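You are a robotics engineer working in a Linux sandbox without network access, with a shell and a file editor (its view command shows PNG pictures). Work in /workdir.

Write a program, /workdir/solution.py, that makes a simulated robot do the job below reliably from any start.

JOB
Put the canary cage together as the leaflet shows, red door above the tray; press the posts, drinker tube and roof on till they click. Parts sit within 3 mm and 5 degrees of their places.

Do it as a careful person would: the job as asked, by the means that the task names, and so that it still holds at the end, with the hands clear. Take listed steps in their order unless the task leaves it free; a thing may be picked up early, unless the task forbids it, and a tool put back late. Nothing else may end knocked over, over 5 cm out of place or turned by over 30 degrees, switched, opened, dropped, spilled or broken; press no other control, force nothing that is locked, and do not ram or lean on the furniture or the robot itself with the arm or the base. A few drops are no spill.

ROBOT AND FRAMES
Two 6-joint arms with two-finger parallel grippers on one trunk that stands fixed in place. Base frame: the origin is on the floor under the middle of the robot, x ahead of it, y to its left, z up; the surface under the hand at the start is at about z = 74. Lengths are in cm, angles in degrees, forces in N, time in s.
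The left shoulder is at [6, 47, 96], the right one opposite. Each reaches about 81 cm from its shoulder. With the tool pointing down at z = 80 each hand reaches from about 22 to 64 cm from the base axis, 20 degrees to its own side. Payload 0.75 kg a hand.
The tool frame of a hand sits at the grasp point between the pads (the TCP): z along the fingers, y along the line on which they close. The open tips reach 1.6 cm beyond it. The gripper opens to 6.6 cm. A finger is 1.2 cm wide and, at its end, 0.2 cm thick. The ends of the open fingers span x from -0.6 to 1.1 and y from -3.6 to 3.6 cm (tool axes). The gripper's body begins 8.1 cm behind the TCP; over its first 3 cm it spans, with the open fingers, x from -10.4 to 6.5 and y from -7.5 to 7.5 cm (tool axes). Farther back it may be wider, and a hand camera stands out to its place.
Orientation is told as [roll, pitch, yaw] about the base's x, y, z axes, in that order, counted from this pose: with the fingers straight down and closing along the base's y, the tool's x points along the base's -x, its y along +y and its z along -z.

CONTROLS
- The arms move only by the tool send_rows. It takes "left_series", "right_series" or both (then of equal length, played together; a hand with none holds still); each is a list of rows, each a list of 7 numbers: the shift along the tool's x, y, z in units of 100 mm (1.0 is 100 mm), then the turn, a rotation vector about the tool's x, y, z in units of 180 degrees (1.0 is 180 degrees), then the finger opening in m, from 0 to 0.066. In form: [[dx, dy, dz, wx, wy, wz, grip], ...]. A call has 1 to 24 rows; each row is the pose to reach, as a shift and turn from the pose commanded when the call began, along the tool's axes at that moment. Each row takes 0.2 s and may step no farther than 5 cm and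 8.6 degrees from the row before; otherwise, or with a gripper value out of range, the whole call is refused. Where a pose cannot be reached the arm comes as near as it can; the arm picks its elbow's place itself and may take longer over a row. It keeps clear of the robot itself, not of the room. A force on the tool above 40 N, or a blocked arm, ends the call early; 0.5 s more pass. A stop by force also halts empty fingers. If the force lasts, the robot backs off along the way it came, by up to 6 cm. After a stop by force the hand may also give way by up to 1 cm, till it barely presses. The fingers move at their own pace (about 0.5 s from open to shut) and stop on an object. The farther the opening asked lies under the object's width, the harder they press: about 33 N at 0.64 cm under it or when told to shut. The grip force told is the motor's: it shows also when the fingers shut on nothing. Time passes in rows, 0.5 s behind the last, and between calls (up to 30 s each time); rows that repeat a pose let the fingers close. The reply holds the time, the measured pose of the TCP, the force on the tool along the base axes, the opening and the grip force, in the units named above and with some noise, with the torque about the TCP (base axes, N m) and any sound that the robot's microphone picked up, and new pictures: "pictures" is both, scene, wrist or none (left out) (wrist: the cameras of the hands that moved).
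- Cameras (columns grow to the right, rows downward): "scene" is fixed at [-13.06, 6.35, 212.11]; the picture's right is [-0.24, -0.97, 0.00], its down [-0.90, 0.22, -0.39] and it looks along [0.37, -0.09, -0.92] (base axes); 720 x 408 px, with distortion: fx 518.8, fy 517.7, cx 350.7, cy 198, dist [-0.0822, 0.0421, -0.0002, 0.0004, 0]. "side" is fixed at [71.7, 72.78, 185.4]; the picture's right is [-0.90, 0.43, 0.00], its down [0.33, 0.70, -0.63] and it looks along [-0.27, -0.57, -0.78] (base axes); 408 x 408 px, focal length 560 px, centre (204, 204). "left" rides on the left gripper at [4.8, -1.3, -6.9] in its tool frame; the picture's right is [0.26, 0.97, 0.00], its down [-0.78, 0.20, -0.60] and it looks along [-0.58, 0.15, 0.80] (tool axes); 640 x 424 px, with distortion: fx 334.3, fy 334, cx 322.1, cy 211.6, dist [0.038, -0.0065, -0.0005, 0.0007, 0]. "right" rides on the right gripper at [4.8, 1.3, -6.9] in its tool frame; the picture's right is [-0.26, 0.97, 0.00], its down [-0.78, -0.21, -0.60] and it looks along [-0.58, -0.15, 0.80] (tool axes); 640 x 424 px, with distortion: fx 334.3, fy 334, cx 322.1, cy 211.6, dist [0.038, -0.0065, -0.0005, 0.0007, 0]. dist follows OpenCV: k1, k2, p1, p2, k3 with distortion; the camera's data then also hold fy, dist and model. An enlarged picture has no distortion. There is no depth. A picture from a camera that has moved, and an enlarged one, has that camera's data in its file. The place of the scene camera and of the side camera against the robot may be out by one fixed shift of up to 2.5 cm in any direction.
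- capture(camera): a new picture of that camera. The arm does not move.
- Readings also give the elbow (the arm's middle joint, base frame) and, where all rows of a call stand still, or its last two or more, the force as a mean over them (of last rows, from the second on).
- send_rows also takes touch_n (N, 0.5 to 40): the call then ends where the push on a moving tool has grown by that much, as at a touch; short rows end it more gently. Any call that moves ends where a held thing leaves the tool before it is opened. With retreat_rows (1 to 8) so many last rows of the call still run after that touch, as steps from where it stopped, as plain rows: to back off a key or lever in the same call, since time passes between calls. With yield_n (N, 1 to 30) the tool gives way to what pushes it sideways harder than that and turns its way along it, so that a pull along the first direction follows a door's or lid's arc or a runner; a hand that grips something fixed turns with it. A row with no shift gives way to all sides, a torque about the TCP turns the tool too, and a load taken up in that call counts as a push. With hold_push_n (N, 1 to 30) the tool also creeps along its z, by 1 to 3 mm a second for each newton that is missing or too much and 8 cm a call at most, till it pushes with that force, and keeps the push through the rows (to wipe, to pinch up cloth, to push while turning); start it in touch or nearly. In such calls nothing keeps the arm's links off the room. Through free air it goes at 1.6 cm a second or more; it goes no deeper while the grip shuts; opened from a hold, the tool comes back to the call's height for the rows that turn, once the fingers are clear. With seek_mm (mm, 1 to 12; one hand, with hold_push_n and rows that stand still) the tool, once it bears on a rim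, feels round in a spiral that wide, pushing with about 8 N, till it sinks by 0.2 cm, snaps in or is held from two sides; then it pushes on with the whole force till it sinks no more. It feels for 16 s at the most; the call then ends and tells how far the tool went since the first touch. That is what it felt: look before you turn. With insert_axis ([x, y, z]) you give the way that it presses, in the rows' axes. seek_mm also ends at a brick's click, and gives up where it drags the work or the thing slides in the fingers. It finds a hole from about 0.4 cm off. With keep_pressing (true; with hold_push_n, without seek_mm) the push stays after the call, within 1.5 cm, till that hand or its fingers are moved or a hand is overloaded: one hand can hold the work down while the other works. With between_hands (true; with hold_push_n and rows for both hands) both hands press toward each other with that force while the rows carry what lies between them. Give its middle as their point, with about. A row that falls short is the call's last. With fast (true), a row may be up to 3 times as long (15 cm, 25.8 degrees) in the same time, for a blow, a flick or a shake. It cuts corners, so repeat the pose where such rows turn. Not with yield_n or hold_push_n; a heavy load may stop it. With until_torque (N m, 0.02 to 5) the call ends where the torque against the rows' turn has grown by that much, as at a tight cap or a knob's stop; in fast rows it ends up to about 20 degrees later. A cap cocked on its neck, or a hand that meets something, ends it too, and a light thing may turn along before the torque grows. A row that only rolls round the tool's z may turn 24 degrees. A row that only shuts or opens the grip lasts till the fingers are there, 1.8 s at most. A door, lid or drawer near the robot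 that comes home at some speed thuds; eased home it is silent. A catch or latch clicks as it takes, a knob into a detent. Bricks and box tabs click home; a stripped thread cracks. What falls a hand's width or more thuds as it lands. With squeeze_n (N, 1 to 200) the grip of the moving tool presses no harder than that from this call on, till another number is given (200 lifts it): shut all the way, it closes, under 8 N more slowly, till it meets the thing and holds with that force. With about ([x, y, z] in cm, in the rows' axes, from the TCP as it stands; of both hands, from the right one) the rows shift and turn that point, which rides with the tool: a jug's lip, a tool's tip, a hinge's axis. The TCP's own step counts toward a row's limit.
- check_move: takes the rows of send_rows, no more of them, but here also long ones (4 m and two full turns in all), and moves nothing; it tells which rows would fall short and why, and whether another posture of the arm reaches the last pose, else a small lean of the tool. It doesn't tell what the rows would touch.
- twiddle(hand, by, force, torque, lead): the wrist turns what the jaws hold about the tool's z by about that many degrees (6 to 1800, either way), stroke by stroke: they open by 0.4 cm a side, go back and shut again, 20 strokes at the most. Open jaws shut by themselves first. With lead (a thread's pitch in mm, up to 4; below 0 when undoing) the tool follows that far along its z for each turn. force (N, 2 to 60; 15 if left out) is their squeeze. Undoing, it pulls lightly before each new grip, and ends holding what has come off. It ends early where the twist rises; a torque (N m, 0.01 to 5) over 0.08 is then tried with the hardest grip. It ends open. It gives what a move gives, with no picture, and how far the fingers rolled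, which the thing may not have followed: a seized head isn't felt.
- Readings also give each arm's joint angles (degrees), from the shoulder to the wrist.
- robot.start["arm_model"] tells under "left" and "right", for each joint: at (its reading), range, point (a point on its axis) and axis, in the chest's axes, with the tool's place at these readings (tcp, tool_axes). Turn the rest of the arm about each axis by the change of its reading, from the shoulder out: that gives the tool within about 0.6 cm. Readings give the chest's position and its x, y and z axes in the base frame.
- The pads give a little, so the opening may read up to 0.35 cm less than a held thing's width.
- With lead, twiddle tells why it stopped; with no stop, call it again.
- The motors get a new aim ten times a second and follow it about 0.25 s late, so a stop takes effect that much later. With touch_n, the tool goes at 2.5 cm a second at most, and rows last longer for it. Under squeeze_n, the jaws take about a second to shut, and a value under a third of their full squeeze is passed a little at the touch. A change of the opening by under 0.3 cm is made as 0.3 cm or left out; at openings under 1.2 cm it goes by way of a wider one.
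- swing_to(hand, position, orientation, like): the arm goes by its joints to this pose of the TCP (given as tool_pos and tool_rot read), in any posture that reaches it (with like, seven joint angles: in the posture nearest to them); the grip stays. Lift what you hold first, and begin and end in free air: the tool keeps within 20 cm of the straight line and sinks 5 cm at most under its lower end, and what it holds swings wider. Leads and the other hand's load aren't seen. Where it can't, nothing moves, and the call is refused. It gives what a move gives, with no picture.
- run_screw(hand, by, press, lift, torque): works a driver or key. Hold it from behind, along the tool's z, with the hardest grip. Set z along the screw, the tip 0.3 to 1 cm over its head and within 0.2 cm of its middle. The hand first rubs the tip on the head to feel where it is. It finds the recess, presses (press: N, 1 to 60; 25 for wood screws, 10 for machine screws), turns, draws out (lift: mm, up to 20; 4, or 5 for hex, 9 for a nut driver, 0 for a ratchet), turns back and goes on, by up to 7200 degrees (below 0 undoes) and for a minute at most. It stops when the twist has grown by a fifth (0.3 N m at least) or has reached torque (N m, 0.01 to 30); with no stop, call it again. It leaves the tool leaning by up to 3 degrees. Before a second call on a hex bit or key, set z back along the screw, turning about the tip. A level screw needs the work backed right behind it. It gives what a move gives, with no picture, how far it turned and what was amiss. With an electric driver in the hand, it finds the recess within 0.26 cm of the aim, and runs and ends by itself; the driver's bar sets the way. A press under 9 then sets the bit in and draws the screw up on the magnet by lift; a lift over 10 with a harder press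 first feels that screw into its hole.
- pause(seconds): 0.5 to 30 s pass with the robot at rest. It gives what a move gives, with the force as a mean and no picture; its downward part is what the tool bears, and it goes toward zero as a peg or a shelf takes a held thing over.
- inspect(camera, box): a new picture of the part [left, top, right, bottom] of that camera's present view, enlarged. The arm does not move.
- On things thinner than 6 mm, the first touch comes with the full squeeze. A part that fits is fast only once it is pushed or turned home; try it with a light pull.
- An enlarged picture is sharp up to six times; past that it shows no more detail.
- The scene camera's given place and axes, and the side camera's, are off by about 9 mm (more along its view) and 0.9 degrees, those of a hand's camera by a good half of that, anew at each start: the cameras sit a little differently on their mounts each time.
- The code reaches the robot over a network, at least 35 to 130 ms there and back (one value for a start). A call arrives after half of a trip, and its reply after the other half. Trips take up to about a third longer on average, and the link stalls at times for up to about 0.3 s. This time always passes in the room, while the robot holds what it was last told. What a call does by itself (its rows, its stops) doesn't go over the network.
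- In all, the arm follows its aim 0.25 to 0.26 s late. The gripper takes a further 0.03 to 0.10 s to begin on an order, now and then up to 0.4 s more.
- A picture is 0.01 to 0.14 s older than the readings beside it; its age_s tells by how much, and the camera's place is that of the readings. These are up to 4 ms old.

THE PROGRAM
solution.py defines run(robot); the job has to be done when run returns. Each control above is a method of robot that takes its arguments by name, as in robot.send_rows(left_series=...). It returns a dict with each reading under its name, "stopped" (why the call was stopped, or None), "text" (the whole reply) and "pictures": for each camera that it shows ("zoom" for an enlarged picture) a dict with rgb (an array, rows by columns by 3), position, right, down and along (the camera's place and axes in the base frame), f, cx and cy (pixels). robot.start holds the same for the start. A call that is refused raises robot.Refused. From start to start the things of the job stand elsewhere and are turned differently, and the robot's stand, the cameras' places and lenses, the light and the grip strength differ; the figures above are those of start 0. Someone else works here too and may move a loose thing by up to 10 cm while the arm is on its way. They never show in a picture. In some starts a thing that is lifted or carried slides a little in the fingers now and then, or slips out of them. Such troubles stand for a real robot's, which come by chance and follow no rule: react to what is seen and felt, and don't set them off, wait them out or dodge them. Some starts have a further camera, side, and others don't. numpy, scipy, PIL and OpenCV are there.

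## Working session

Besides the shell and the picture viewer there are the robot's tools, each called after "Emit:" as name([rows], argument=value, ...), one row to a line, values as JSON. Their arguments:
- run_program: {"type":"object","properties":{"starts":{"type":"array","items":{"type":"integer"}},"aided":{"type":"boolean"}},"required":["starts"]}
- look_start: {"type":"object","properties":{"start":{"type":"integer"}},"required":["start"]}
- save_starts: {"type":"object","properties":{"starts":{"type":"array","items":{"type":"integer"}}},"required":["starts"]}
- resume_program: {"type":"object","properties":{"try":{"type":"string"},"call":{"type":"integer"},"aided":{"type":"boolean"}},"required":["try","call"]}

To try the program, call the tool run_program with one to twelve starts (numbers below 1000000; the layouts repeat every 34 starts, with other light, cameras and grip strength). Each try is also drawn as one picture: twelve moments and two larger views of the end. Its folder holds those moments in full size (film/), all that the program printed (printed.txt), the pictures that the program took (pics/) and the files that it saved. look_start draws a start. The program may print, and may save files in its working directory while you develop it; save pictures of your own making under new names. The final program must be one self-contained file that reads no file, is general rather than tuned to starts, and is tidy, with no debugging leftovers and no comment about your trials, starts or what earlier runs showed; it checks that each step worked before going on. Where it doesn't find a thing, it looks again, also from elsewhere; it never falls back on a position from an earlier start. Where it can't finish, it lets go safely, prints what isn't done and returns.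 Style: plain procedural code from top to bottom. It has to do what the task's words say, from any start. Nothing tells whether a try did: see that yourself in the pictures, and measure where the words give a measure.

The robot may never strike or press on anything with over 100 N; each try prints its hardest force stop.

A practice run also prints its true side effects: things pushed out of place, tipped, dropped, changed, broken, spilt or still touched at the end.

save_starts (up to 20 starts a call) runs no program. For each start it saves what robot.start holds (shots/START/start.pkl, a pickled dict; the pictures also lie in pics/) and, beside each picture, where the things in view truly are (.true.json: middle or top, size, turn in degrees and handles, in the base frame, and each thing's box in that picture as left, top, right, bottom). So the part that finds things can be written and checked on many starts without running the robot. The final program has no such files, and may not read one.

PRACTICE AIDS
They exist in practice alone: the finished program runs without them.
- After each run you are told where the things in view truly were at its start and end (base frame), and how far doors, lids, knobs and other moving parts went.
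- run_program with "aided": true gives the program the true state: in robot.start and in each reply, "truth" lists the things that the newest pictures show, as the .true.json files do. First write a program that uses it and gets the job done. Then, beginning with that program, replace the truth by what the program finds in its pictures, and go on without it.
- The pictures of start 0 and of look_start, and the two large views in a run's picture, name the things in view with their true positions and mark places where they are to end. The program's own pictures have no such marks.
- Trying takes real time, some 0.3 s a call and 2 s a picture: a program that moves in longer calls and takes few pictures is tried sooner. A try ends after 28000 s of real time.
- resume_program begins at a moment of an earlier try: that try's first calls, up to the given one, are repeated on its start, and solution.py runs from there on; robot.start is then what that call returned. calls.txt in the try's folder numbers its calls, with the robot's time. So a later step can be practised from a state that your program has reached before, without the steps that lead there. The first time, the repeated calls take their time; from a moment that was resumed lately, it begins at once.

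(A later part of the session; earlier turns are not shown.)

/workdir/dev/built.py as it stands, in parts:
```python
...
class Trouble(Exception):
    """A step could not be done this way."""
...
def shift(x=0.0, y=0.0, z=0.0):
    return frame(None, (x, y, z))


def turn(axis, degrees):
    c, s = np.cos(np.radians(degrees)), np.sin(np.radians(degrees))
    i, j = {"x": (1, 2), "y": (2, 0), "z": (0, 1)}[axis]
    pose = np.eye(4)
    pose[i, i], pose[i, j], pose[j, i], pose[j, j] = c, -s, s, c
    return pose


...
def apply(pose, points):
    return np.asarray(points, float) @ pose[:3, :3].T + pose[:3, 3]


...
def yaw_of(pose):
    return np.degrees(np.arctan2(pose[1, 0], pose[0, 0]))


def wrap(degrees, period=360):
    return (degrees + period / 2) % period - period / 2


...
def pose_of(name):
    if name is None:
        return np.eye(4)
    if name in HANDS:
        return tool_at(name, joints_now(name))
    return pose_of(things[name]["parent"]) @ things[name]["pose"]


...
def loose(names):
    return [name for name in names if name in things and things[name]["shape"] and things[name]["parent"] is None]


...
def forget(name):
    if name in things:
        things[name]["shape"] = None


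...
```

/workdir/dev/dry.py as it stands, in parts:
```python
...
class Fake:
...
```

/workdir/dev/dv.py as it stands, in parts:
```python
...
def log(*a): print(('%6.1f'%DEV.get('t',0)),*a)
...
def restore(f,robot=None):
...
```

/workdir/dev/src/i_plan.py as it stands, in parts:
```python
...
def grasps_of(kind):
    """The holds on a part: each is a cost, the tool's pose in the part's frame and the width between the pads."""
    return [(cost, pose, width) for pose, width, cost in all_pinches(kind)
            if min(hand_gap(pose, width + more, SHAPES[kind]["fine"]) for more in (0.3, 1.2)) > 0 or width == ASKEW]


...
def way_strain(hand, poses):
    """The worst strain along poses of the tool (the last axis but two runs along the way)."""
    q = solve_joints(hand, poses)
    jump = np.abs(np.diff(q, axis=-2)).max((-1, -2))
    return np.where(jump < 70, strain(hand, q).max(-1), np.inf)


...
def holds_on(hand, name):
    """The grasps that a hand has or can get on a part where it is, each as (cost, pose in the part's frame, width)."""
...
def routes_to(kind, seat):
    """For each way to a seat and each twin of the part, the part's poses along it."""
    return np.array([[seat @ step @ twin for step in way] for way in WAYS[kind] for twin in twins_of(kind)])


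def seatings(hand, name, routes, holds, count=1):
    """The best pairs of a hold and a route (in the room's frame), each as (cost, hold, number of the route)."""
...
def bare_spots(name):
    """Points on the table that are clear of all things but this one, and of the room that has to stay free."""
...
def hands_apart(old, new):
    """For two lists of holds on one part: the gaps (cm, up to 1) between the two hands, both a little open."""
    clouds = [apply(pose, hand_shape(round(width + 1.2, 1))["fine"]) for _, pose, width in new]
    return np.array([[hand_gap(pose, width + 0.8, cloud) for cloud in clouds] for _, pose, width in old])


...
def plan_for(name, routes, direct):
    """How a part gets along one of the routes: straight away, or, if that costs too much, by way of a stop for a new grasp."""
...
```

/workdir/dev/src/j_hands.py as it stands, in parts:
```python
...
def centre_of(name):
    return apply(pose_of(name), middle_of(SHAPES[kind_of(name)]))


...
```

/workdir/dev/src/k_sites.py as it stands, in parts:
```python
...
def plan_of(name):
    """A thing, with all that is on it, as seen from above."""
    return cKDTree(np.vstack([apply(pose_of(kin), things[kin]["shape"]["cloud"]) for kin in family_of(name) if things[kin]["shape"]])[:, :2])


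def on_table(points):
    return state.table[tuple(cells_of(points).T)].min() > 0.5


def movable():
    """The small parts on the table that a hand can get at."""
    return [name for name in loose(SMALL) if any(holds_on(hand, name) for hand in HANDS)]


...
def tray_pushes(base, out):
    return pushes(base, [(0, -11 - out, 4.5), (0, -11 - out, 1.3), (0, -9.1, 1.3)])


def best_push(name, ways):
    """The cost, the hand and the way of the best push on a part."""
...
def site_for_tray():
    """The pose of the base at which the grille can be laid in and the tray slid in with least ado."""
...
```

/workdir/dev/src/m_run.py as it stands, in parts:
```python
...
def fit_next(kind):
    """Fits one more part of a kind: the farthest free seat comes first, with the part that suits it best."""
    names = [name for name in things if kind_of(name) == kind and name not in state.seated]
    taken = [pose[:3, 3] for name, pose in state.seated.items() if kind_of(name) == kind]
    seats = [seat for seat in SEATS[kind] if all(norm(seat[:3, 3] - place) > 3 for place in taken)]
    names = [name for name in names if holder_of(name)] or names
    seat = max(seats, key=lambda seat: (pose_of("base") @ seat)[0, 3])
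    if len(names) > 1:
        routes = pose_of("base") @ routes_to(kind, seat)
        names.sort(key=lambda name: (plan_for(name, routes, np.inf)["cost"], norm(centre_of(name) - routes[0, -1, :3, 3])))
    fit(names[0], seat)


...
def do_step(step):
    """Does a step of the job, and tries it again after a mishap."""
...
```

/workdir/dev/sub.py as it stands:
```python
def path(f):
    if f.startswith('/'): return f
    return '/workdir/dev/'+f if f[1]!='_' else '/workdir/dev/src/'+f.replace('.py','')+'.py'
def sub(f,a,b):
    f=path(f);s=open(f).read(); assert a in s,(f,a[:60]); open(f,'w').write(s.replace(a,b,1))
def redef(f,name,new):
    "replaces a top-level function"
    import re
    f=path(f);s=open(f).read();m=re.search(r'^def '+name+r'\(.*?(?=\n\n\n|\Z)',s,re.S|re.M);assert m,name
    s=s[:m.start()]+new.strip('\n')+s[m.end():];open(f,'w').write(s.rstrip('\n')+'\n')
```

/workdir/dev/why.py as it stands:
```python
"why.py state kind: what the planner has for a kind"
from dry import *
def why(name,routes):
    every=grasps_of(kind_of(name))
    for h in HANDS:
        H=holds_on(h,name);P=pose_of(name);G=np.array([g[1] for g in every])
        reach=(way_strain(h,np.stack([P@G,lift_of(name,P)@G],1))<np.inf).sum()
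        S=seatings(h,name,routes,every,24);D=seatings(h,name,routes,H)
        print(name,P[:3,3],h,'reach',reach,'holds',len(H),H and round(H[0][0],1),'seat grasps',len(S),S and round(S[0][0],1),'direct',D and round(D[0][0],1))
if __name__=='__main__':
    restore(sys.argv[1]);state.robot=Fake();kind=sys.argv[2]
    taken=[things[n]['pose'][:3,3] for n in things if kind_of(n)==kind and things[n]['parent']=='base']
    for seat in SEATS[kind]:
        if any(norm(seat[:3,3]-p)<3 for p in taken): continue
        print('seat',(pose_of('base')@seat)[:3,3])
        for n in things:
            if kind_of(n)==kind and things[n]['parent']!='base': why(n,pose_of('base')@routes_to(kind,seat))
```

```bash
cd /workdir/dev; grep -v settle dry/18.txt | grep -A8 "STEP 11" | cut -c1-190;  grep -v settle dry/18.txt | grep -A6 "STEP 12" | cut -c1-190; python why.py dry/18_12.pkl "end panel"; grep -v settle dry/27.txt | head -22 | cut -c1-190; tail -22 dry/27.txt | grep File
```

```text
 374.4 STEP 11 end panel cpu 104
 374.4 plan end panel 1 {'cost': np.float64(1.454510780209227), 'hand': 'left', 'hold': 1.5, 'route': np.int64(0)}
 382.1 grip left end panel 1 width 0.40 of 0.40 off [ 0.  0. -0. -0.  0.  0.]
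 383.7 plan end panel 1 {'cost': np.float64(0.0), 'hand': 'left', 'hold': 0.0, 'route': np.int64(0)}
 388.7   lead [ 0.   0.  15.6] miss [ 0. -0. -0.] force [0. 0. 0.] width 0.4 ERR [13.6   1.5  19.65] tilt 2
 391.5   lead [ 0.   0.  12.8] miss [ 0. -0.  0.] force [0. 0. 0.] width 0.4 ERR [13.6   1.5  16.85] tilt 2
 395.1   lead [ 0.   0.  -0.2] miss [ 0.  0. -0.] force [0. 0. 0.] width 0.4 ERR [13.6   1.5   3.85] tilt 2
 398.2 seated? end panel 1 [True] off 0.00 [0. 0. 0. 0. 0. 0.] ERR [13.6   1.5   4.05] tilt 2
 398.2 STEP 12 end panel cpu 106
 398.2 STEP 12 end panel cpu 106
 398.2 plan end panel 2 {'cost': inf}
end panel: the arms can't bring the end panel to its place; trying again
 408.8 plan end panel 2 {'cost': inf}
end panel: the arms can't bring the end panel to its place; trying again
 408.8 plan end panel 2 {'cost': inf}
end panel: the arms can't bring the end panel to its place; trying again
seat [ 34.  -12.   78.6]
end panel 2 [54.12 12.78 74.6 ] left reach 47 holds 29 2.8 seat grasps 0 [] direct []
end panel 2 [54.12 12.78 74.6 ] right reach 10 holds 2 8.6 seat grasps 24 0.2 direct []
   0.0 STEP 1 tray site cpu 5
   0.0 tray site cost 9.527038810955364
   0.0 tray site [ 34.8  -14.    73.98] -16.0 cage site [34. -4. 74.] -90.0
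   0.0 STEP 2 grille cpu 22
   0.0 plan grille {'cost': np.float64(0.6461107836595692), 'hand': 'right', 'hold': 0.6, 'route': np.int64(0)}
   6.9 grip right grille width 0.56 of 0.56 off [-0.  0. -0. -0. -0. -0.]
   8.5 plan grille {'cost': np.float64(0.0), 'hand': 'right', 'hold': 0.0, 'route': np.int64(0)}
  13.7   lead [-0.7  -0.74  4.93] miss [-0. -0. -0.] force [0. 0. 0.] width 0.56 ERR [10.03 26.19  7.51] tilt 0
  14.7   lead [-0.42 -0.46  4.23] miss [-0.  0.  0.] force [0. 0. 0.] width 0.56 ERR [10.31 26.47  6.81] tilt 0
  17.7   lead [0.7  0.66 1.58] miss [0. 0. 0.] force [0. 0. 0.] width 0.56 ERR [11.43 27.59  4.16] tilt 0
  20.5   lead [ 0.7   0.66 -0.1 ] miss [0. 0. 0.] force [0. 0. 0.] width 0.56 ERR [11.33 27.42  2.5 ] tilt 0
  23.6 seated? grille [True] off 0.00 [ 0.  0.  0.  0.  0. -0.] ERR [10.63 26.77  2.6 ] tilt 0
  23.6 STEP 3 tray cpu 23
  23.6 plan tray {'cost': np.float64(8.880928027295795), 'hand': 'right', 'hold': 6.5, 'route': np.int64(0)}
  31.1 grip right tray width 0.30 of 0.30 off [-0.  0. -0.  0.  0. -0.]
  32.5 plan tray {'cost': np.float64(2.370904435670643), 'hand': 'right', 'hold': 0.0, 'route': np.int64(0)}
tray: no clear way for the right arm; trying again
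  32.5 plan tray {'cost': np.float64(2.370904435670643), 'hand': 'right', 'hold': 0.0, 'route': np.int64(0)}
tray: no clear way for the right arm; trying again
  32.5 plan tray {'cost': np.float64(2.370904435670643), 'hand': 'right', 'hold': 0.0, 'route': np.int64(0)}
tray: no clear way for the right arm; trying again
  32.5 plan tray {'cost': np.float64(2.370904435670643), 'hand': 'right', 'hold': 0.0, 'route': np.int64(0)}
  File "/workdir/dev/dry.py", line 69, in <module>
  File "/workdir/dev/src/m_run.py", line 134, in do_step
  File "/workdir/dev/src/m_run.py", line 130, in do_step
  File "/workdir/dev/src/m_run.py", line 74, in fit_next
  File "/workdir/dev/src/l_seat.py", line 245, in fit
  File "/workdir/dev/src/j_hands.py", line 21, in go_to
  File "/workdir/dev/src/f_motion.py", line 255, in travel
```

```bash
cd /workdir/dev; cat > e.py <<'E'
from sub import *
redef('k_sites','site_for_tray','''def site_for_tray():
    """The pose of the base at which the grille can be laid in and the tray slid in with least ado."""
    now, parts, small = pose_of("base"), loose(("grille", "tray")), movable()
    holds = {(name, hand): holds_on(hand, name) for name in parts for hand in HANDS}
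    options = []
    for pose in [now] + [shift(x, y, TABLE) @ turn("z", yaw) for x, y, yaw in
                         itertools.product(range(30, 49, 3), range(-18, 13, 3), range(120, 271, 15))]:
        cost = 0 if pose is now else 2 + gap(now, pose)[0] / 20 + gap(now, pose)[1] / 200 + abs(wrap(yaw_of(pose) + 90)) / 200
        if on_table(apply(pose, [(0, -13, 0)])) and (pose is now or on_table(apply(pose, FLOOR_PLAN))):
            options.append((cost + min(way_strain(hand, tray_pushes(pose, 8.2)).min() for hand in HANDS), len(options), pose))
    clouds = {name: plan_of(name) for name in loose(things) if name != "base"}
    best, kept = (np.inf, None), {name: thing.copy() for name, thing in things.items()}
    for cost, _, pose in sorted(options):
        if cost > best[0] - 0.5:
            break
        floor, lane = ({name: cloud.query(apply(pose, points)[:, :2])[0].min() for name, cloud in clouds.items()}
                       for points in (FLOOR_PLAN, TRAY_LANE))
        if any(pose is not now and floor[name] < 1.5 or name not in parts and lane[name] < 1.5 for name in clouds if name not in small):
            continue
        things["base"]["pose"] = pose
        for name in small:
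            if min(floor[name], lane[name]) < 3:
                cost += 2.5 if name == "cuttlebone" else 0.5
                forget(name)
        cost += best_push("tray", tray_pushes(pose, 8.2))[0]
        for name in parts:
            routes = pose @ routes_to(name, SEATS[name][0])
            cost += cost < best[0] and min([9] + [found[0] for hand in HANDS for found in seatings(hand, name, routes, holds[name, hand])])
        best = min(best, (cost, pose), key=lambda option: option[0])
        for name, thing in kept.items():
            things[name].update(thing)
    log("tray site cost", best[0])
    if best[1] is None:
        raise Trouble("there is no room to slide the tray in")
    return best[1]
''')
E
python e.py; (python dry.py 27 > dry_a.txt 2>&1 &); cat > t2.py <<'E'
from dry import *
restore('dry/18_12.pkl');state.robot=Fake()
n='end panel 2';routes=pose_of('base')@routes_to('end panel',[s for s in SEATS['end panel'] if (pose_of('base')@s)[1,3]<0][0])
def d(h): P=h[1];return '%.1f x%.1f tilt%.0f f%d'%(h[0],(P@shift(.15,0,.3))[0,3],np.degrees(np.arctan2(-P[0,2],-P[2,2])),P[1,1]>0)
for h in HANDS: print(h,[d(x) for x in holds_on(h,n)])
S=seatings('right',n,routes,grasps_of('end panel'),90);print([d((c,h[1])) for c,h,r in S])
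A=hands_apart(holds_on('left',n),[h for c,h,r in S]);print((A>.5).sum(),A.max())
E
python t2.py
```

```text
left ['2.8 x0.0 tilt-15 f0', '2.8 x0.0 tilt-15 f1', '3.0 x1.8 tilt-30 f1', '3.0 x1.8 tilt-30 f0', '3.1 x3.5 tilt-30 f0', '3.1 x3.5 tilt-30 f1', '3.2 x1.8 tilt-15 f0', '3.2 x1.8 tilt-15 f1', '3.3 x0.0 tilt-30 f1', '3.3 x0.0 tilt-0 f0', '3.3 x0.0 tilt-30 f0', '3.3 x0.0 tilt-0 f1', '3.5 x3.5 tilt-45 f1', '3.5 x3.5 tilt-45 f0', '3.7 x-1.8 tilt-0 f0', '3.7 x3.5 tilt-15 f0', '3.7 x-1.8 tilt-0 f1', '3.8 x3.5 tilt-15 f1', '3.9 x-1.8 tilt-15 f1', '3.9 x-1.8 tilt-15 f0', '4.2 x1.8 tilt-45 f1', '4.3 x1.8 tilt-45 f0', '4.3 x-3.5 tilt-0 f1', '4.4 x1.8 tilt-0 f0', '4.4 x-3.5 tilt-0 f0', '4.4 x-3.5 tilt15 f0', '4.4 x-3.5 tilt15 f1', '4.5 x1.8 tilt-0 f1', '6.7 x3.5 tilt-60 f0']
right ['8.6 x0.0 tilt60 f0', '9.0 x0.0 tilt60 f1']
['0.2 x0.0 tilt-0 f0', '0.2 x0.0 tilt-0 f1', '0.2 x0.0 tilt15 f0', '0.2 x0.0 tilt15 f1', '0.2 x0.0 tilt-15 f0', '0.2 x0.0 tilt-15 f1', '0.3 x0.0 tilt-30 f0', '0.3 x0.0 tilt-30 f1', '0.3 x0.0 tilt30 f0', '0.3 x0.0 tilt30 f1', '0.8 x-1.8 tilt-0 f0', '0.8 x1.8 tilt-0 f1', '0.8 x1.8 tilt-0 f0', '0.8 x-1.8 tilt-0 f1', '0.8 x1.8 tilt-15 f0', '0.8 x1.8 tilt-15 f1', '0.8 x-1.8 tilt-15 f1', '0.8 x-1.8 tilt-15 f0', '0.8 x-1.8 tilt15 f1', '0.8 x-1.8 tilt15 f0', '0.8 x1.8 tilt15 f0', '0.8 x1.8 tilt15 f1', '0.9 x-1.8 tilt30 f0', '0.9 x-1.8 tilt30 f1', '0.9 x1.8 tilt-30 f1', '0.9 x1.8 tilt-30 f0', '0.9 x1.8 tilt-45 f0', '0.9 x-1.8 tilt45 f1', '1.4 x-3.5 tilt15 f0', '1.4 x3.5 tilt-15 f1', '1.4 x3.5 tilt-15 f0', '1.4 x-3.5 tilt15 f1', '2.1 x1.8 tilt30 f0', '2.1 x-1.8 tilt-30 f1', '2.2 x1.8 tilt30 f1', '2.2 x-1.8 tilt-30 f0', '2.3 x-3.5 tilt-0 f1', '2.3 x3.5 tilt-0 f0', '2.3 x3.5 tilt-30 f0', '2.3 x-3.5 tilt30 f1', '2.3 x-3.5 tilt-0 f0', '2.3 x3.5 tilt-0 f1', '2.3 x3.5 tilt-30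 f1', '2.3 x-3.5 tilt30 f0', '2.8 x1.8 tilt-45 f1', '2.8 x-1.8 tilt45 f0', '2.9 x3.5 tilt-45 f0', '2.9 x-3.5 tilt45 f1']
0 -0.2000000000000003
```

```bash
cd /workdir/dev; cat > e.py <<'E'
from sub import *
sub('m_run','''    seat = max(seats, key=lambda seat: (pose_of("base") @ seat)[0, 3])
''','''    seat = max(seats, key=lambda seat: (pose_of("base") @ seat)[0, 3] + 0.2 * norm((pose_of("base") @ seat)[:3, 3] - centre_of(names[0])))
''')
sub('m_run','plan_for(name, routes, np.inf)["cost"]','plan_for(name, routes, 9.0 if kind == "end panel" else np.inf)["cost"]')
E
python e.py; cat > dfrom.py <<'E'
"dfrom.py layout step [last]: dry run from a saved dry state"
from dry import *
s,k0=sys.argv[1],int(sys.argv[2]);restore(f'dry/{s}_{k0}.pkl');state.robot=Fake();dv.log=lambda *a:print(*a) if 'plan' in a[0] else 0
for k in range(k0,int(sys.argv[3])+1 if len(sys.argv)>3 else len(STEPS)): print('STEP',k);do_step(STEPS[k])
E
time python dfrom.py 18 11 12 2>&1 | sed -E 's/np\.(float64|int64)//g' | cut -c1-170; cat dry_a.txt
```

```text
STEP 11
plan end panel 1 {'cost': (8.378778822675704), 'hand': 'left', 'hold': 2.8, 'stop': array([ 41.4,  10.6, 102. ]), 'new hold': 2.2}
plan end panel 1 {'cost': (5.553207030449037), 'hand': 'left', 'hold': 0.0, 'stop': array([ 41.4,  10.6, 102. ]), 'new hold': 2.2}
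plan end panel 1 {'cost': (1.292820323027561), 'hand': 'right', 'hold': 0.0, 'route': (0)}
STEP 12
plan end panel 2 {'cost': (2.8187779390116914), 'hand': 'left', 'hold': 2.8, 'route': (1)}
plan end panel 2 {'cost': (0.0), 'hand': 'left', 'hold': 0.0, 'route': (1)}
27 cpu 35 t 76 grips 3 ["3 tray: the arms can't bring the tray to its place"]
real	0m14.804s
user	0m13.654s
sys	0m0.280s
```

```bash
cd /workdir/dev; grep -v "settle\|lead" dry/27.txt | head -16 | sed -E 's/np\.(float64|int64)//g' | cut -c1-170; python why.py dry/27_3.pkl tray; cat > t2.py <<'E'
from dry import *
restore('dry/27_3.pkl');state.robot=Fake()
for n in loose(things): print(n,pose_of(n)[:3,3],round(yaw_of(pose_of(n))))
print(len(bare_spots('tray')))
E
python t2.py
```

```text
   0.0 STEP 1 tray site cpu 7
   0.0 tray site cost 13.373211080236604
   0.0 tray site [36. -9. 74.] -149.99999999999997 cage site [34. -4. 74.] -90.0
   0.0 plan foot {'cost': (3.433129874234756), 'hand': 'left', 'hold': 0.5, 'stop': array([36.9, 27.8, 74. ]), 'new hold': 0.2}
   8.5 grip left foot width 3.00 of 3.00 off [-0.  0.  0. -0. -0.  0.]
   9.9 plan foot {'cost': (2.911090902493942), 'hand': 'left', 'hold': 0.0, 'stop': array([36.9, 27.8, 74. ]), 'new hold': 0.2}
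  23.8 plan base {'cost': (0.35), 'hand': 'right', 'hold': 0.3, 'route': (0)}
  33.1 grip right base width 2.20 of 2.20 off [ 0.  0. -0. -0.  0.  0.]
  34.5 plan base {'cost': (0.0), 'hand': 'right', 'hold': 0.0, 'route': (0)}
  45.2 STEP 2 grille cpu 31
  45.2 plan grille {'cost': (0.6461107836595692), 'hand': 'right', 'hold': 0.6, 'route': (0)}
  52.5 grip right grille width 0.56 of 0.56 off [-0.  0. -0. -0. -0. -0.]
  54.1 plan grille {'cost': (0.0), 'hand': 'right', 'hold': 0.0, 'route': (0)}
  67.2 seated? grille [True] off 0.00 [ 0.  0.  0.  0.  0. -0.] ERR [-26.64 -10.95   2.6 ] tilt 0
  67.2 STEP 3 tray cpu 31
  67.2 plan tray {'cost': inf}
seat [34.8  -6.92 74.34]
tray [26.2 18.2 74. ] left reach 100 holds 13 2.6 seat grasps 0 [] direct []
tray [26.2 18.2 74. ] right reach 22 holds 1 6.5 seat grasps 0 [] direct []
base [36. -9. 74.] -150
roof [ 56.88 -31.39  74.  ] -87
post rack [55.71 -4.75 74.  ] 173
tray [26.2 18.2 74. ] -81
panel rack [49.53 21.62 74.  ] -108
feeder 1 [ 23.6 -52.3  74. ] 8
feeder 2 [ 35.3 -59.1  74. ] 178
foot [36.87 27.8  74.  ] -80
perch rack [ 35.   -34.15  74.  ] 8
tube [20.24 -6.27 75.39] -122
cuttlebone [ 24.8 -60.3  77.5] 30
23
```

Emit:
run_program(starts=[0,1,4,13,15,18,22,25,27,30,31,32], aided=true)

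```text
start 0: the program ran to its end; ended at 1413 s after 724 calls; force stops 0; side effects: none; picture: runs/027_start0/film.png
truly, at the start (base frame, cm): cage base middle [38.9, -5.4, 76.3], turned 86.0 degrees; dirt tray middle [23.8, 27.4, 75.0], turned -90.0 degrees; floor grille middle [21.3, -28.2, 75.1], turned -90.0 degrees; door panel middle [43.3, 25.3, 81.5], turned -91.0 degrees; clip panel middle [46.4, 25.2, 81.5], turned 89.0 degrees; end panel middle [37.8, 32.6, 81.5], turned -91.0 degrees; end panel middle [37.4, 18.2, 81.5], turned -91.0 degrees; perch middle [33.9, -29.2, 75.8], turned 5.0 degrees; perch middle [37.5, -28.9, 75.8], turned 5.0 degrees; cuttlebone middle [48.9, -22.0, 77.5], turned -25.0 degrees; seed feeder middle [40.3, -56.2, 76.0], turned -137.0 degrees; seed feeder middle [31.6, -53.0, 76.0], turned 52.0 degrees; drinker foot middle [25.9, -14.4, 76.1], turned 95.0 degrees; corner post middle [53.7, 4.4, 83.0], turned -82.0 degrees; corner post middle [54.4, -0.6, 83.0], turned -82.0 degrees; corner post middle [55.1, -5.5, 83.0], turned -82.0 degrees
truly, at the end (base frame, cm): cage base middle [33.9, -1.9, 76.3], turned -91.0 degrees; dirt tray middle [31.3, -1.8, 75.4], turned -90.0 degrees; floor grille middle [33.8, -1.9, 77.7], turned 89.0 degrees; door panel middle [28.3, -1.8, 85.6], turned -91.0 degrees; clip panel middle [39.1, -1.9, 85.5], turned 89.0 degrees; end panel middle [33.8, -11.9, 85.5], turned 179.0 degrees; end panel middle [34.1, 8.2, 85.5], turned 179.0 degrees; perch middle [33.9, 2.6, 85.6], turned -91.0 degrees; perch middle [33.9, -6.3, 85.6], turned -91.0 degrees; cuttlebone middle [39.0, -1.8, 86.9], turned -91.0 degrees; seed feeder middle [33.8, -13.3, 81.9], turned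 -1.0 degrees; seed feeder middle [34.1, 9.6, 81.9], turned 179.0 degrees; drinker foot middle [27.0, -9.1, 82.8], turned -91.0 degrees; corner post middle [27.7, -11.8, 85.3], turned -90.0 degrees; corner post middle [28.0, 8.2, 85.3], turned -90.0 degrees; corner post middle [40.0, 8.1, 85.3], turned -1.0 degrees
done 22 cpu 477 rss ['254592']

start 1: the program ran to its end; ended at 472 s after 258 calls; force stops 0; side effects: none; picture: runs/027_start1/film.png
truly, at the start (base frame, cm): cage base middle [45.5, -13.0, 76.3], turned -94.0 degrees; dirt tray middle [34.9, 25.3, 75.0], turned -102.0 degrees; floor grille middle [29.3, -32.1, 75.1], turned -87.0 degrees; door panel middle [58.8, 19.4, 81.5], turned -107.0 degrees; clip panel middle [61.7, 18.5, 81.5], turned 73.0 degrees; end panel middle [55.4, 28.0, 81.5], turned -107.0 degrees; end panel middle [51.2, 14.2, 81.5], turned -107.0 degrees; perch middle [37.9, -34.0, 75.8], turned 0.0 degrees; perch middle [41.5, -34.0, 75.8], turned 0.0 degrees; cuttlebone middle [26.8, -54.9, 77.5], turned -144.0 degrees; seed feeder middle [25.0, -48.7, 76.0], turned -63.0 degrees; seed feeder middle [41.8, -57.6, 76.0], turned 11.0 degrees; drinker foot middle [32.1, -10.7, 76.1], turned -178.0 degrees; corner post middle [60.0, -1.4, 83.0], turned -98.0 degrees; corner post middle [59.3, -6.4, 83.0], turned -98.0 degrees; corner post middle [58.6, -11.3, 83.0], turned -98.0 degrees
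truly, at the end (base frame, cm): cage base middle [49.3, -14.0, 76.3], turned -95.0 degrees; dirt tray middle [43.7, -13.6, 75.4], turned -94.0 degrees; floor grille middle [49.2, -13.9, 77.7], turned 85.0 degrees; door panel middle [58.8, 19.4, 81.5], turned -107.0 degrees; clip panel middle [61.7, 18.5, 81.5], turned 73.0 degrees; end panel middle [55.4, 28.0, 81.5], turned -107.0 degrees; end panel middle [51.2, 14.2, 81.5], turned -107.0 degrees; perch middle [37.9, -34.0, 75.8], turned 0.0 degrees; perch middle [41.5, -34.0, 75.8], turned 0.0 degrees; cuttlebone middle [26.8, -54.9, 77.5], turned -144.0 degrees; seed feeder middle [25.0, -48.7, 76.0], turned -63.0 degrees; seed feeder middle [41.8, -57.6, 76.0], turned 11.0 degrees; drinker foot middle [40.9, -10.1, 76.8], turned -15.0 degrees; corner post middle [60.1, -1.4, 83.0], turned -95.0 degrees; corner post middle [59.6, -6.4, 83.0], turned -95.0 degrees; corner post middle [59.2, -11.4, 83.0], turned -96.0 degrees
done 3 cpu 147 rss ['217980']

start 4: the program ran to its end; ended at 1302 s after 655 calls; force stops 0; side effects: none; picture: runs/027_start4/film.png
truly, at the start (base frame, cm): cage base middle [47.1, 2.5, 76.3], turned -172.0 degrees; dirt tray middle [35.9, 27.7, 75.0], turned -97.0 degrees; floor grille middle [34.0, -26.7, 75.1], turned -89.0 degrees; door panel middle [55.4, 32.6, 81.5], turned -96.0 degrees; clip panel middle [58.5, 32.3, 81.5], turned 84.0 degrees; end panel middle [50.4, 40.3, 81.5], turned -96.0 degrees; end panel middle [49.0, 26.0, 81.5], turned -96.0 degrees; perch middle [42.5, -21.2, 75.8], turned 2.0 degrees; perch middle [46.1, -21.0, 75.8], turned 2.0 degrees; cuttlebone middle [41.9, -44.0, 77.5], turned -170.0 degrees; seed feeder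 middle [44.0, -52.5, 76.0], turned -104.0 degrees; seed feeder middle [45.2, -38.6, 76.0], turned 9.0 degrees; drinker foot middle [30.5, -12.0, 76.1], turned -68.0 degrees; corner post middle [64.5, 3.0, 83.0], turned -81.0 degrees; corner post middle [65.3, -2.0, 83.0], turned -81.0 degrees; corner post middle [66.1, -6.9, 83.0], turned -81.0 degrees
truly, at the end (base frame, cm): cage base middle [34.7, -0.4, 76.3], turned -91.0 degrees; dirt tray middle [32.3, -0.4, 75.4], turned -91.0 degrees; floor grille middle [34.8, -0.4, 77.7], turned -91.0 degrees; door panel middle [29.1, -0.4, 85.6], turned -91.0 degrees; clip panel middle [39.9, -0.6, 85.5], turned 89.0 degrees; end panel middle [34.5, -10.5, 85.5], turned 179.0 degrees; end panel middle [34.9, 9.6, 85.5], turned -1.0 degrees; perch middle [34.8, 4.0, 85.6], turned -91.0 degrees; perch middle [34.5, -5.1, 85.6], turned -91.0 degrees; cuttlebone middle [39.8, -0.5, 86.9], turned 89.0 degrees; seed feeder middle [34.5, -11.9, 81.9], turned -1.0 degrees; seed feeder middle [35.0, 11.0, 81.9], turned 179.0 degrees; drinker foot middle [27.9, -7.5, 82.8], turned -91.0 degrees; corner post middle [28.9, 9.7, 85.3], turned -1.0 degrees; corner post middle [28.5, -10.3, 85.3], turned 179.0 degrees; corner post middle [40.9, 9.4, 85.3], turned -1.0 degrees
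done 22 cpu 406 rss ['251324']

start 13: the program ran to its end; ended at 2230 s after 1154 calls; force stops 0; side effects: none; picture: runs/027_start13/film.png
truly, at the start (base frame, cm): cage base middle [30.8, -1.6, 76.3], turned 55.0 degrees; dirt tray middle [24.1, 33.1, 75.0], turned -90.0 degrees; floor grille middle [22.3, -29.4, 75.1], turned -84.0 degrees; door panel middle [48.6, 33.2, 81.5], turned -104.0 degrees; clip panel middle [51.6, 32.5, 81.5], turned 76.0 degrees; end panel middle [44.8, 41.6, 81.5], turned -104.0 degrees; end panel middle [41.3, 27.7, 81.5], turned -104.0 degrees; perch middle [34.2, -24.0, 75.8], turned -3.0 degrees; perch middle [37.8, -24.1, 75.8], turned -3.0 degrees; cuttlebone middle [49.2, -15.2, 77.5], turned -9.0 degrees; seed feeder middle [24.2, -50.8, 76.0], turned 93.0 degrees; seed feeder middle [31.3, -44.3, 76.0], turned 16.0 degrees; drinker foot middle [29.2, 19.0, 76.1], turned -87.0 degrees; corner post middle [52.7, 6.5, 83.0], turned -94.0 degrees; corner post middle [52.4, 1.5, 83.0], turned -94.0 degrees; corner post middle [52.0, -3.5, 83.0], turned -94.0 degrees
truly, at the end (base frame, cm): cage base middle [33.6, -1.8, 76.3], turned -91.0 degrees; dirt tray middle [31.1, -1.7, 75.4], turned -91.0 degrees; floor grille middle [33.7, -1.7, 77.7], turned 89.0 degrees; door panel middle [28.0, -1.7, 85.5], turned -91.0 degrees; clip panel middle [38.9, -1.9, 85.5], turned 89.0 degrees; end panel middle [33.4, -11.8, 85.5], turned 179.0 degrees; end panel middle [33.7, 8.2, 85.5], turned 179.0 degrees; perch middle [33.7, 2.6, 85.6], turned -91.0 degrees; perch middle [33.6, -6.4, 85.6], turned -91.0 degrees; cuttlebone middle [38.8, -1.9, 86.9], turned -91.0 degrees; seed feeder middle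 [24.2, -50.8, 76.0], turned 93.0 degrees; seed feeder middle [27.9, 29.9, 76.0], turned -127.0 degrees; drinker foot middle [36.3, 46.0, 76.1], turned 39.0 degrees; corner post middle [39.8, 8.1, 85.3], turned -92.0 degrees; corner post middle [27.4, -11.7, 85.3], turned 179.0 degrees; corner post middle [27.8, 8.3, 85.3], turned 179.0 degrees
done 16 cpu 681 rss ['297144']

start 15: the program ran to its end; ended at 573 s after 289 calls; force stops 0; side effects: none; picture: runs/027_start15/film.png
truly, at the start (base frame, cm): cage base middle [35.8, -19.3, 76.3], turned 171.0 degrees; dirt tray middle [37.8, 11.1, 75.0], turned -103.0 degrees; floor grille middle [30.1, -39.5, 75.1], turned -90.0 degrees; door panel middle [60.2, 16.6, 81.5], turned -106.0 degrees; clip panel middle [63.1, 15.7, 81.5], turned 74.0 degrees; end panel middle [56.7, 25.1, 81.5], turned -106.0 degrees; end panel middle [52.6, 11.3, 81.5], turned -106.0 degrees; perch middle [38.8, -38.5, 75.8], turned -4.0 degrees; perch middle [42.4, -38.7, 75.8], turned -4.0 degrees; cuttlebone middle [41.7, -61.0, 77.5], turned -149.0 degrees; seed feeder middle [25.0, -56.1, 76.0], turned 107.0 degrees; seed feeder middle [32.3, -67.5, 76.0], turned 175.0 degrees; drinker foot middle [36.2, 33.1, 76.1], turned 93.0 degrees; corner post middle [54.9, -7.1, 83.0], turned -84.0 degrees; corner post middle [55.4, -12.1, 83.0], turned -84.0 degrees; corner post middle [55.9, -17.0, 83.0], turned -84.0 degrees
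truly, at the end (base frame, cm): cage base middle [33.7, -1.9, 76.3], turned -90.0 degrees; dirt tray middle [31.3, -1.8, 75.4], turned -90.0 degrees; floor grille middle [33.8, -1.8, 77.7], turned 90.0 degrees; door panel middle [60.9, 16.4, 81.5], turned -106.0 degrees; clip panel middle [70.2, 15.3, 75.5], turned 91.0 degrees; end panel middle [56.9, 25.0, 81.5], turned -106.0 degrees; end panel middle [53.1, 11.1, 81.5], turned -106.0 degrees; perch middle [38.8, -38.5, 75.8], turned -4.0 degrees; perch middle [42.4, -38.7, 75.8], turned -4.0 degrees; cuttlebone middle [41.7, -61.0, 77.5], turned -149.0 degrees; seed feeder middle [27.8, 30.3, 76.0], turned -128.0 degrees; seed feeder middle [32.3, -67.5, 76.0], turned 175.0 degrees; drinker foot middle [36.2, 33.1, 76.1], turned 93.0 degrees; corner post middle [27.8, -11.9, 85.3], turned -88.0 degrees; corner post middle [27.7, 8.1, 85.3], turned -179.0 degrees; corner post middle [39.8, -11.8, 85.3], turned -179.0 degrees
done 9 cpu 195 rss ['215128']

start 18: the program ran to its end; ended at 675 s after 359 calls; force stops 0; side effects: jaula back is still touched; picture: runs/027_start18/film.png
truly, at the start (base frame, cm): cage base middle [44.1, -16.5, 76.3], turned -83.0 degrees; dirt tray middle [33.3, 16.3, 75.0], turned -80.0 degrees; floor grille middle [28.6, -43.4, 75.1], turned -99.0 degrees; door panel middle [62.7, 15.8, 81.5], turned -123.0 degrees; clip panel middle [65.3, 14.2, 81.5], turned 57.0 degrees; end panel middle [61.7, 25.0, 81.5], turned -123.0 degrees; end panel middle [53.9, 12.9, 81.5], turned -123.0 degrees; perch middle [39.5, -43.2, 75.8], turned 0.0 degrees; perch middle [43.1, -43.2, 75.8], turned 0.0 degrees; cuttlebone middle [34.4, -62.2, 77.5], turned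 83.0 degrees; seed feeder middle [29.3, -24.7, 76.0], turned -21.0 degrees; seed feeder middle [40.9, -70.2, 76.0], turned 88.0 degrees; drinker foot middle [29.4, -3.6, 76.1], turned -146.0 degrees; corner post middle [56.7, -6.0, 83.0], turned -90.0 degrees; corner post middle [56.7, -11.0, 83.0], turned -90.0 degrees; corner post middle [56.7, -16.0, 83.0], turned -90.0 degrees
truly, at the end (base frame, cm): cage base middle [33.4, -1.9, 76.3], turned 89.0 degrees; dirt tray middle [36.0, -2.0, 75.4], turned 89.0 degrees; floor grille middle [33.5, -2.0, 77.7], turned 89.0 degrees; door panel middle [64.8, 14.4, 81.5], turned -124.0 degrees; clip panel middle [67.7, 12.6, 84.2], turned 57.0 degrees; end panel middle [64.6, 23.1, 81.5], turned -124.0 degrees; end panel middle [56.7, 11.1, 81.5], turned -124.0 degrees; perch middle [39.5, -43.2, 75.8], turned 0.0 degrees; perch middle [43.1, -43.2, 75.8], turned 0.0 degrees; cuttlebone middle [34.4, -62.2, 77.5], turned 83.0 degrees; seed feeder middle [29.8, 29.9, 76.0], turned -125.0 degrees; seed feeder middle [40.9, -70.2, 76.0], turned 88.0 degrees; drinker foot middle [47.9, 19.9, 76.1], turned -46.0 degrees; corner post middle [27.3, -11.9, 85.3], turned -90.0 degrees; corner post middle [27.5, 8.1, 85.3], turned 179.0 degrees; corner post middle [39.3, -12.0, 85.3], turned 179.0 degrees
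done 9 cpu 229 rss ['217652']

start 22: the program ran to its end; ended at 480 s after 253 calls; force stops 0; side effects: none; picture: runs/027_start22/film.png
truly, at the start (base frame, cm): cage base middle [40.0, 5.0, 76.3], turned -90.0 degrees; dirt tray middle [25.7, 29.5, 75.0], turned -88.0 degrees; floor grille middle [21.5, -18.2, 75.1], turned -89.0 degrees; door panel middle [43.6, 40.3, 81.5], turned -89.0 degrees; clip panel middle [46.6, 40.4, 81.5], turned 91.0 degrees; end panel middle [37.7, 47.4, 81.5], turned -89.0 degrees; end panel middle [38.0, 33.0, 81.5], turned -89.0 degrees; perch middle [33.3, -16.6, 75.8], turned -4.0 degrees; perch middle [36.8, -16.8, 75.8], turned -4.0 degrees; cuttlebone middle [28.3, -31.6, 77.5], turned -88.0 degrees; seed feeder middle [23.2, -40.9, 76.0], turned -63.0 degrees; seed feeder middle [22.8, -33.2, 76.0], turned -96.0 degrees; drinker foot middle [65.2, 17.3, 76.1], turned 104.0 degrees; corner post middle [54.5, 14.7, 83.0], turned -95.0 degrees; corner post middle [54.1, 9.7, 83.0], turned -95.0 degrees; corner post middle [53.6, 4.8, 83.0], turned -95.0 degrees
truly, at the end (base frame, cm): cage base middle [36.9, 0.4, 77.8], turned -178.0 degrees; dirt tray middle [36.4, 11.0, 76.6], turned -178.0 degrees; floor grille middle [37.2, 0.5, 79.2], turned -178.0 degrees; door panel middle [43.6, 40.3, 81.5], turned -89.0 degrees; clip panel middle [46.6, 40.4, 81.5], turned 91.0 degrees; end panel middle [37.7, 47.4, 81.5], turned -89.0 degrees; end panel middle [38.0, 33.0, 81.5], turned -89.0 degrees; perch middle [33.3, -16.6, 75.8], turned -4.0 degrees; perch middle [36.8, -16.8, 75.8], turned -4.0 degrees; cuttlebone middle [28.3, -31.6, 77.5], turned -88.0 degrees; seed feeder middle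 [23.2, -40.9, 76.0], turned -63.0 degrees; seed feeder middle [22.8, -33.2, 76.0], turned -96.0 degrees; drinker foot middle [65.2, 17.3, 76.1], turned 104.0 degrees; corner post middle [54.5, 14.7, 83.0], turned -95.0 degrees; corner post middle [54.1, 9.7, 83.0], turned -95.0 degrees; corner post middle [53.6, 4.8, 83.0], turned -95.0 degrees
done 3 cpu 202 rss ['246012']

start 25: the program ran to its end; ended at 661 s after 346 calls; force stops 0; side effects: none; picture: runs/027_start25/film.png
truly, at the start (base frame, cm): cage base middle [51.5, -15.4, 76.3], turned -88.0 degrees; dirt tray middle [39.9, 13.9, 75.0], turned -66.0 degrees; floor grille middle [36.3, -40.6, 75.1], turned 114.0 degrees; door panel middle [64.6, 17.8, 81.5], turned -99.0 degrees; clip panel middle [67.6, 17.3, 81.5], turned 81.0 degrees; end panel middle [60.0, 25.8, 81.5], turned -99.0 degrees; end panel middle [57.7, 11.6, 81.5], turned -99.0 degrees; perch middle [48.3, -40.4, 75.8], turned 5.0 degrees; perch middle [51.9, -40.1, 75.8], turned 5.0 degrees; cuttlebone middle [61.4, -37.9, 77.5], turned -26.0 degrees; seed feeder middle [39.1, -23.2, 76.0], turned 151.0 degrees; seed feeder middle [40.8, -66.3, 76.0], turned 120.0 degrees; drinker foot middle [36.0, -8.1, 76.1], turned -20.0 degrees; corner post middle [65.3, -6.6, 83.0], turned -93.0 degrees; corner post middle [65.0, -11.6, 83.0], turned -93.0 degrees; corner post middle [64.7, -16.6, 83.0], turned -93.0 degrees
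truly, at the end (base frame, cm): cage base middle [34.3, -0.1, 76.3], turned -89.0 degrees; dirt tray middle [31.8, -0.1, 75.4], turned -89.0 degrees; floor grille middle [34.4, -0.1, 77.7], turned -90.0 degrees; door panel middle [65.1, 17.7, 81.5], turned -100.0 degrees; clip panel middle [75.6, 17.0, 75.4], turned 81.0 degrees; end panel middle [60.5, 25.8, 81.5], turned -100.0 degrees; end panel middle [57.9, 11.6, 81.5], turned -100.0 degrees; perch middle [48.3, -40.4, 75.8], turned 5.0 degrees; perch middle [51.9, -40.1, 75.8], turned 5.0 degrees; cuttlebone middle [61.4, -37.9, 77.5], turned -26.0 degrees; seed feeder middle [29.9, 30.1, 76.0], turned -125.0 degrees; seed feeder middle [40.8, -66.3, 76.0], turned 120.0 degrees; drinker foot middle [28.2, -22.2, 76.1], turned 180.0 degrees; corner post middle [28.4, -10.2, 85.3], turned -1.0 degrees; corner post middle [28.2, 9.8, 85.3], turned -88.0 degrees; corner post middle [40.2, 9.9, 85.3], turned 0.0 degrees
done 9 cpu 201 rss ['274676']

start 27: the program ran to its end; ended at 426 s after 217 calls; force stops 0; side effects: jaula tray is still touched; picture: runs/027_start27/film.png
truly, at the start (base frame, cm): cage base middle [34.8, -14.0, 76.3], turned -16.0 degrees; dirt tray middle [26.2, 18.2, 75.0], turned -81.0 degrees; floor grille middle [21.4, -36.1, 75.1], turned -91.0 degrees; door panel middle [50.2, 21.4, 81.5], turned -108.0 degrees; clip panel middle [53.1, 20.5, 81.5], turned 72.0 degrees; end panel middle [47.0, 30.1, 81.5], turned -108.0 degrees; end panel middle [42.5, 16.4, 81.5], turned -108.0 degrees; perch middle [33.2, -34.4, 75.8], turned 8.0 degrees; perch middle [36.8, -33.9, 75.8], turned 8.0 degrees; cuttlebone middle [24.8, -60.3, 77.5], turned 30.0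 degrees; seed feeder middle [23.6, -52.3, 76.0], turned 8.0 degrees; seed feeder middle [35.3, -59.1, 76.0], turned 178.0 degrees; drinker foot middle [24.1, 3.5, 76.1], turned 164.0 degrees; corner post middle [56.6, 2.7, 83.0], turned -96.0 degrees; corner post middle [56.0, -2.3, 83.0], turned -96.0 degrees; corner post middle [55.5, -7.2, 83.0], turned -96.0 degrees
truly, at the end (base frame, cm): cage base middle [42.9, -9.7, 77.3], turned -90.0 degrees; dirt tray middle [37.0, -9.9, 77.4], turned -88.0 degrees; floor grille middle [43.1, -9.7, 78.7], turned 90.0 degrees; door panel middle [50.2, 21.4, 81.5], turned -108.0 degrees; clip panel middle [53.1, 20.5, 81.5], turned 72.0 degrees; end panel middle [47.0, 30.1, 81.5], turned -108.0 degrees; end panel middle [42.5, 16.4, 81.5], turned -108.0 degrees; perch middle [33.2, -34.4, 75.8], turned 8.0 degrees; perch middle [36.8, -33.9, 75.8], turned 8.0 degrees; cuttlebone middle [24.8, -60.3, 77.5], turned 30.0 degrees; seed feeder middle [23.6, -52.3, 76.0], turned 8.0 degrees; seed feeder middle [35.3, -59.1, 76.0], turned 178.0 degrees; drinker foot middle [37.6, 28.7, 76.1], turned -59.0 degrees; corner post middle [56.6, 2.7, 83.0], turned -96.0 degrees; corner post middle [56.0, -2.3, 83.0], turned -96.0 degrees; corner post middle [55.5, -7.2, 83.0], turned -96.0 degrees
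done 3 cpu 177 rss ['215656']

start 30: the program ran to its end; ended at 234 s after 116 calls; force stops 0; side effects: none; picture: runs/027_start30/film.png
truly, at the start (base frame, cm): cage base middle [39.6, 3.8, 76.3], turned -92.0 degrees; dirt tray middle [25.8, 33.3, 75.0], turned -91.0 degrees; floor grille middle [23.7, -2.2, 75.1], turned 90.0 degrees; door panel middle [48.9, 31.4, 81.5], turned -102.0 degrees; clip panel middle [51.9, 30.8, 81.5], turned 78.0 degrees; end panel middle [44.7, 39.6, 81.5], turned -102.0 degrees; end panel middle [41.8, 25.5, 81.5], turned -102.0 degrees; perch middle [32.2, -28.4, 75.8], turned 3.0 degrees; perch middle [35.8, -28.2, 75.8], turned 3.0 degrees; cuttlebone middle [36.7, -12.4, 77.5], turned 6.0 degrees; seed feeder middle [29.7, -47.6, 76.0], turned 63.0 degrees; seed feeder middle [46.4, -49.0, 76.0], turned -68.0 degrees; drinker foot middle [53.1, 10.9, 76.1], turned -153.0 degrees; corner post middle [55.4, 3.6, 83.0], turned -95.0 degrees; corner post middle [54.9, -1.3, 83.0], turned -95.0 degrees; corner post middle [54.5, -6.3, 83.0], turned -95.0 degrees
truly, at the end (base frame, cm): cage base middle [40.9, 3.8, 76.3], turned -90.0 degrees; dirt tray middle [25.8, 33.3, 75.0], turned -91.0 degrees; floor grille middle [40.9, 3.7, 77.7], turned 90.0 degrees; door panel middle [48.9, 31.4, 81.5], turned -102.0 degrees; clip panel middle [51.9, 30.8, 81.5], turned 78.0 degrees; end panel middle [44.7, 39.6, 81.5], turned -102.0 degrees; end panel middle [41.8, 25.5, 81.5], turned -102.0 degrees; perch middle [32.2, -28.4, 75.8], turned 3.0 degrees; perch middle [35.8, -28.2, 75.8], turned 3.0 degrees; cuttlebone middle [36.7, -12.4, 77.5], turned 6.0 degrees; seed feeder middle [29.7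, -47.6, 76.0], turned 63.0 degrees; seed feeder middle [46.4, -49.0, 76.0], turned -68.0 degrees; drinker foot middle [51.5, 50.1, 76.1], turned 141.0 degrees; corner post middle [55.4, 3.6, 83.0], turned -95.0 degrees; corner post middle [54.9, -1.3, 83.0], turned -95.0 degrees; corner post middle [54.5, -6.3, 83.0], turned -95.0 degrees
done 3 cpu 98 rss ['218708']

start 31: the program ran to its end; ended at 1312 s after 665 calls; force stops 0; side effects: none; picture: runs/027_start31/film.png
truly, at the start (base frame, cm): cage base middle [46.9, -6.3, 76.3], turned -91.0 degrees; dirt tray middle [36.1, 23.3, 75.0], turned -90.0 degrees; floor grille middle [32.0, -36.0, 75.1], turned -89.0 degrees; door panel middle [56.3, 22.6, 81.5], turned -103.0 degrees; clip panel middle [59.3, 21.9, 81.5], turned 77.0 degrees; end panel middle [52.3, 30.9, 81.5], turned -103.0 degrees; end panel middle [49.1, 16.8, 81.5], turned -103.0 degrees; perch middle [42.0, -27.1, 75.8], turned 2.0 degrees; perch middle [45.6, -27.0, 75.8], turned 2.0 degrees; cuttlebone middle [32.6, -14.3, 77.5], turned 64.0 degrees; seed feeder middle [37.7, -53.6, 76.0], turned -165.0 degrees; seed feeder middle [58.5, -57.5, 76.0], turned -89.0 degrees; drinker foot middle [60.0, 4.2, 76.1], turned -90.0 degrees; corner post middle [60.0, -5.1, 83.0], turned -93.0 degrees; corner post middle [59.7, -10.1, 83.0], turned -93.0 degrees; corner post middle [59.5, -15.1, 83.0], turned -93.0 degrees
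truly, at the end (base frame, cm): cage base middle [34.3, -2.4, 76.3], turned -90.0 degrees; dirt tray middle [31.8, -2.4, 75.4], turned -90.0 degrees; floor grille middle [34.2, -2.4, 77.7], turned 90.0 degrees; door panel middle [28.7, -2.4, 85.6], turned -90.0 degrees; clip panel middle [39.5, -2.4, 85.5], turned 90.0 degrees; end panel middle [34.2, -12.5, 85.5], turned 180.0 degrees; end panel middle [34.3, 7.6, 85.5], turned 180.0 degrees; perch middle [34.2, 2.1, 85.6], turned -90.0 degrees; perch middle [34.1, -6.9, 85.6], turned -90.0 degrees; cuttlebone middle [39.4, -2.4, 86.9], turned 90.0 degrees; seed feeder middle [34.2, 9.1, 81.9], turned 180.0 degrees; seed feeder middle [34.2, -13.9, 81.9], turned 0.0 degrees; drinker foot middle [27.5, -9.5, 82.8], turned -90.0 degrees; corner post middle [28.2, -12.4, 85.3], turned -89.0 degrees; corner post middle [28.3, 7.6, 85.3], turned 180.0 degrees; corner post middle [40.2, -12.4, 85.3], turned -180.0 degrees
done 22 cpu 449 rss ['261284']

start 32: the program ran to its end; ended at 853 s after 429 calls; force stops 0; side effects: none; picture: runs/027_start32/film.png
truly, at the start (base frame, cm): cage base middle [40.5, -1.0, 76.3], turned -83.0 degrees; dirt tray middle [29.8, 26.6, 75.0], turned -91.0 degrees; floor grille middle [27.4, -27.0, 75.1], turned -84.0 degrees; door panel middle [48.7, 32.7, 81.5], turned -91.0 degrees; clip panel middle [51.8, 32.6, 81.5], turned 89.0 degrees; end panel middle [43.1, 40.0, 81.5], turned -91.0 degrees; end panel middle [42.8, 25.6, 81.5], turned -91.0 degrees; perch middle [40.6, -23.5, 75.8], turned 1.0 degrees; perch middle [44.2, -23.4, 75.8], turned 1.0 degrees; cuttlebone middle [43.5, -49.3, 77.5], turned -11.0 degrees; seed feeder middle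 [34.2, -50.0, 76.0], turned 171.0 degrees; seed feeder middle [43.6, -41.4, 76.0], turned 135.0 degrees; drinker foot middle [69.0, 24.5, 76.1], turned -90.0 degrees; corner post middle [60.7, 7.3, 83.0], turned -96.0 degrees; corner post middle [60.1, 2.3, 83.0], turned -96.0 degrees; corner post middle [59.6, -2.6, 83.0], turned -96.0 degrees
truly, at the end (base frame, cm): cage base middle [34.3, -1.9, 76.3], turned -90.0 degrees; dirt tray middle [31.9, -2.0, 75.4], turned -90.0 degrees; floor grille middle [34.3, -2.0, 77.7], turned -90.0 degrees; door panel middle [48.7, 32.7, 81.5], turned -91.0 degrees; clip panel middle [51.8, 32.6, 81.5], turned 89.0 degrees; end panel middle [43.1, 40.0, 81.5], turned -91.0 degrees; end panel middle [42.8, 25.6, 81.5], turned -91.0 degrees; perch middle [43.7, -23.1, 75.8], turned 1.0 degrees; perch middle [47.3, -22.5, 75.8], turned 1.0 degrees; cuttlebone middle [43.5, -49.3, 77.5], turned -11.0 degrees; seed feeder middle [34.2, -50.0, 76.0], turned 171.0 degrees; seed feeder middle [30.2, 30.0, 76.0], turned -125.0 degrees; drinker foot middle [69.0, 24.5, 76.1], turned -90.0 degrees; corner post middle [40.4, -11.9, 85.3], turned -180.0 degrees; corner post middle [40.3, 8.1, 85.3], turned -91.0 degrees; corner post middle [28.3, 8.0, 85.3], turned -90.0 degrees
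done 8 cpu 346 rss ['274056']
```

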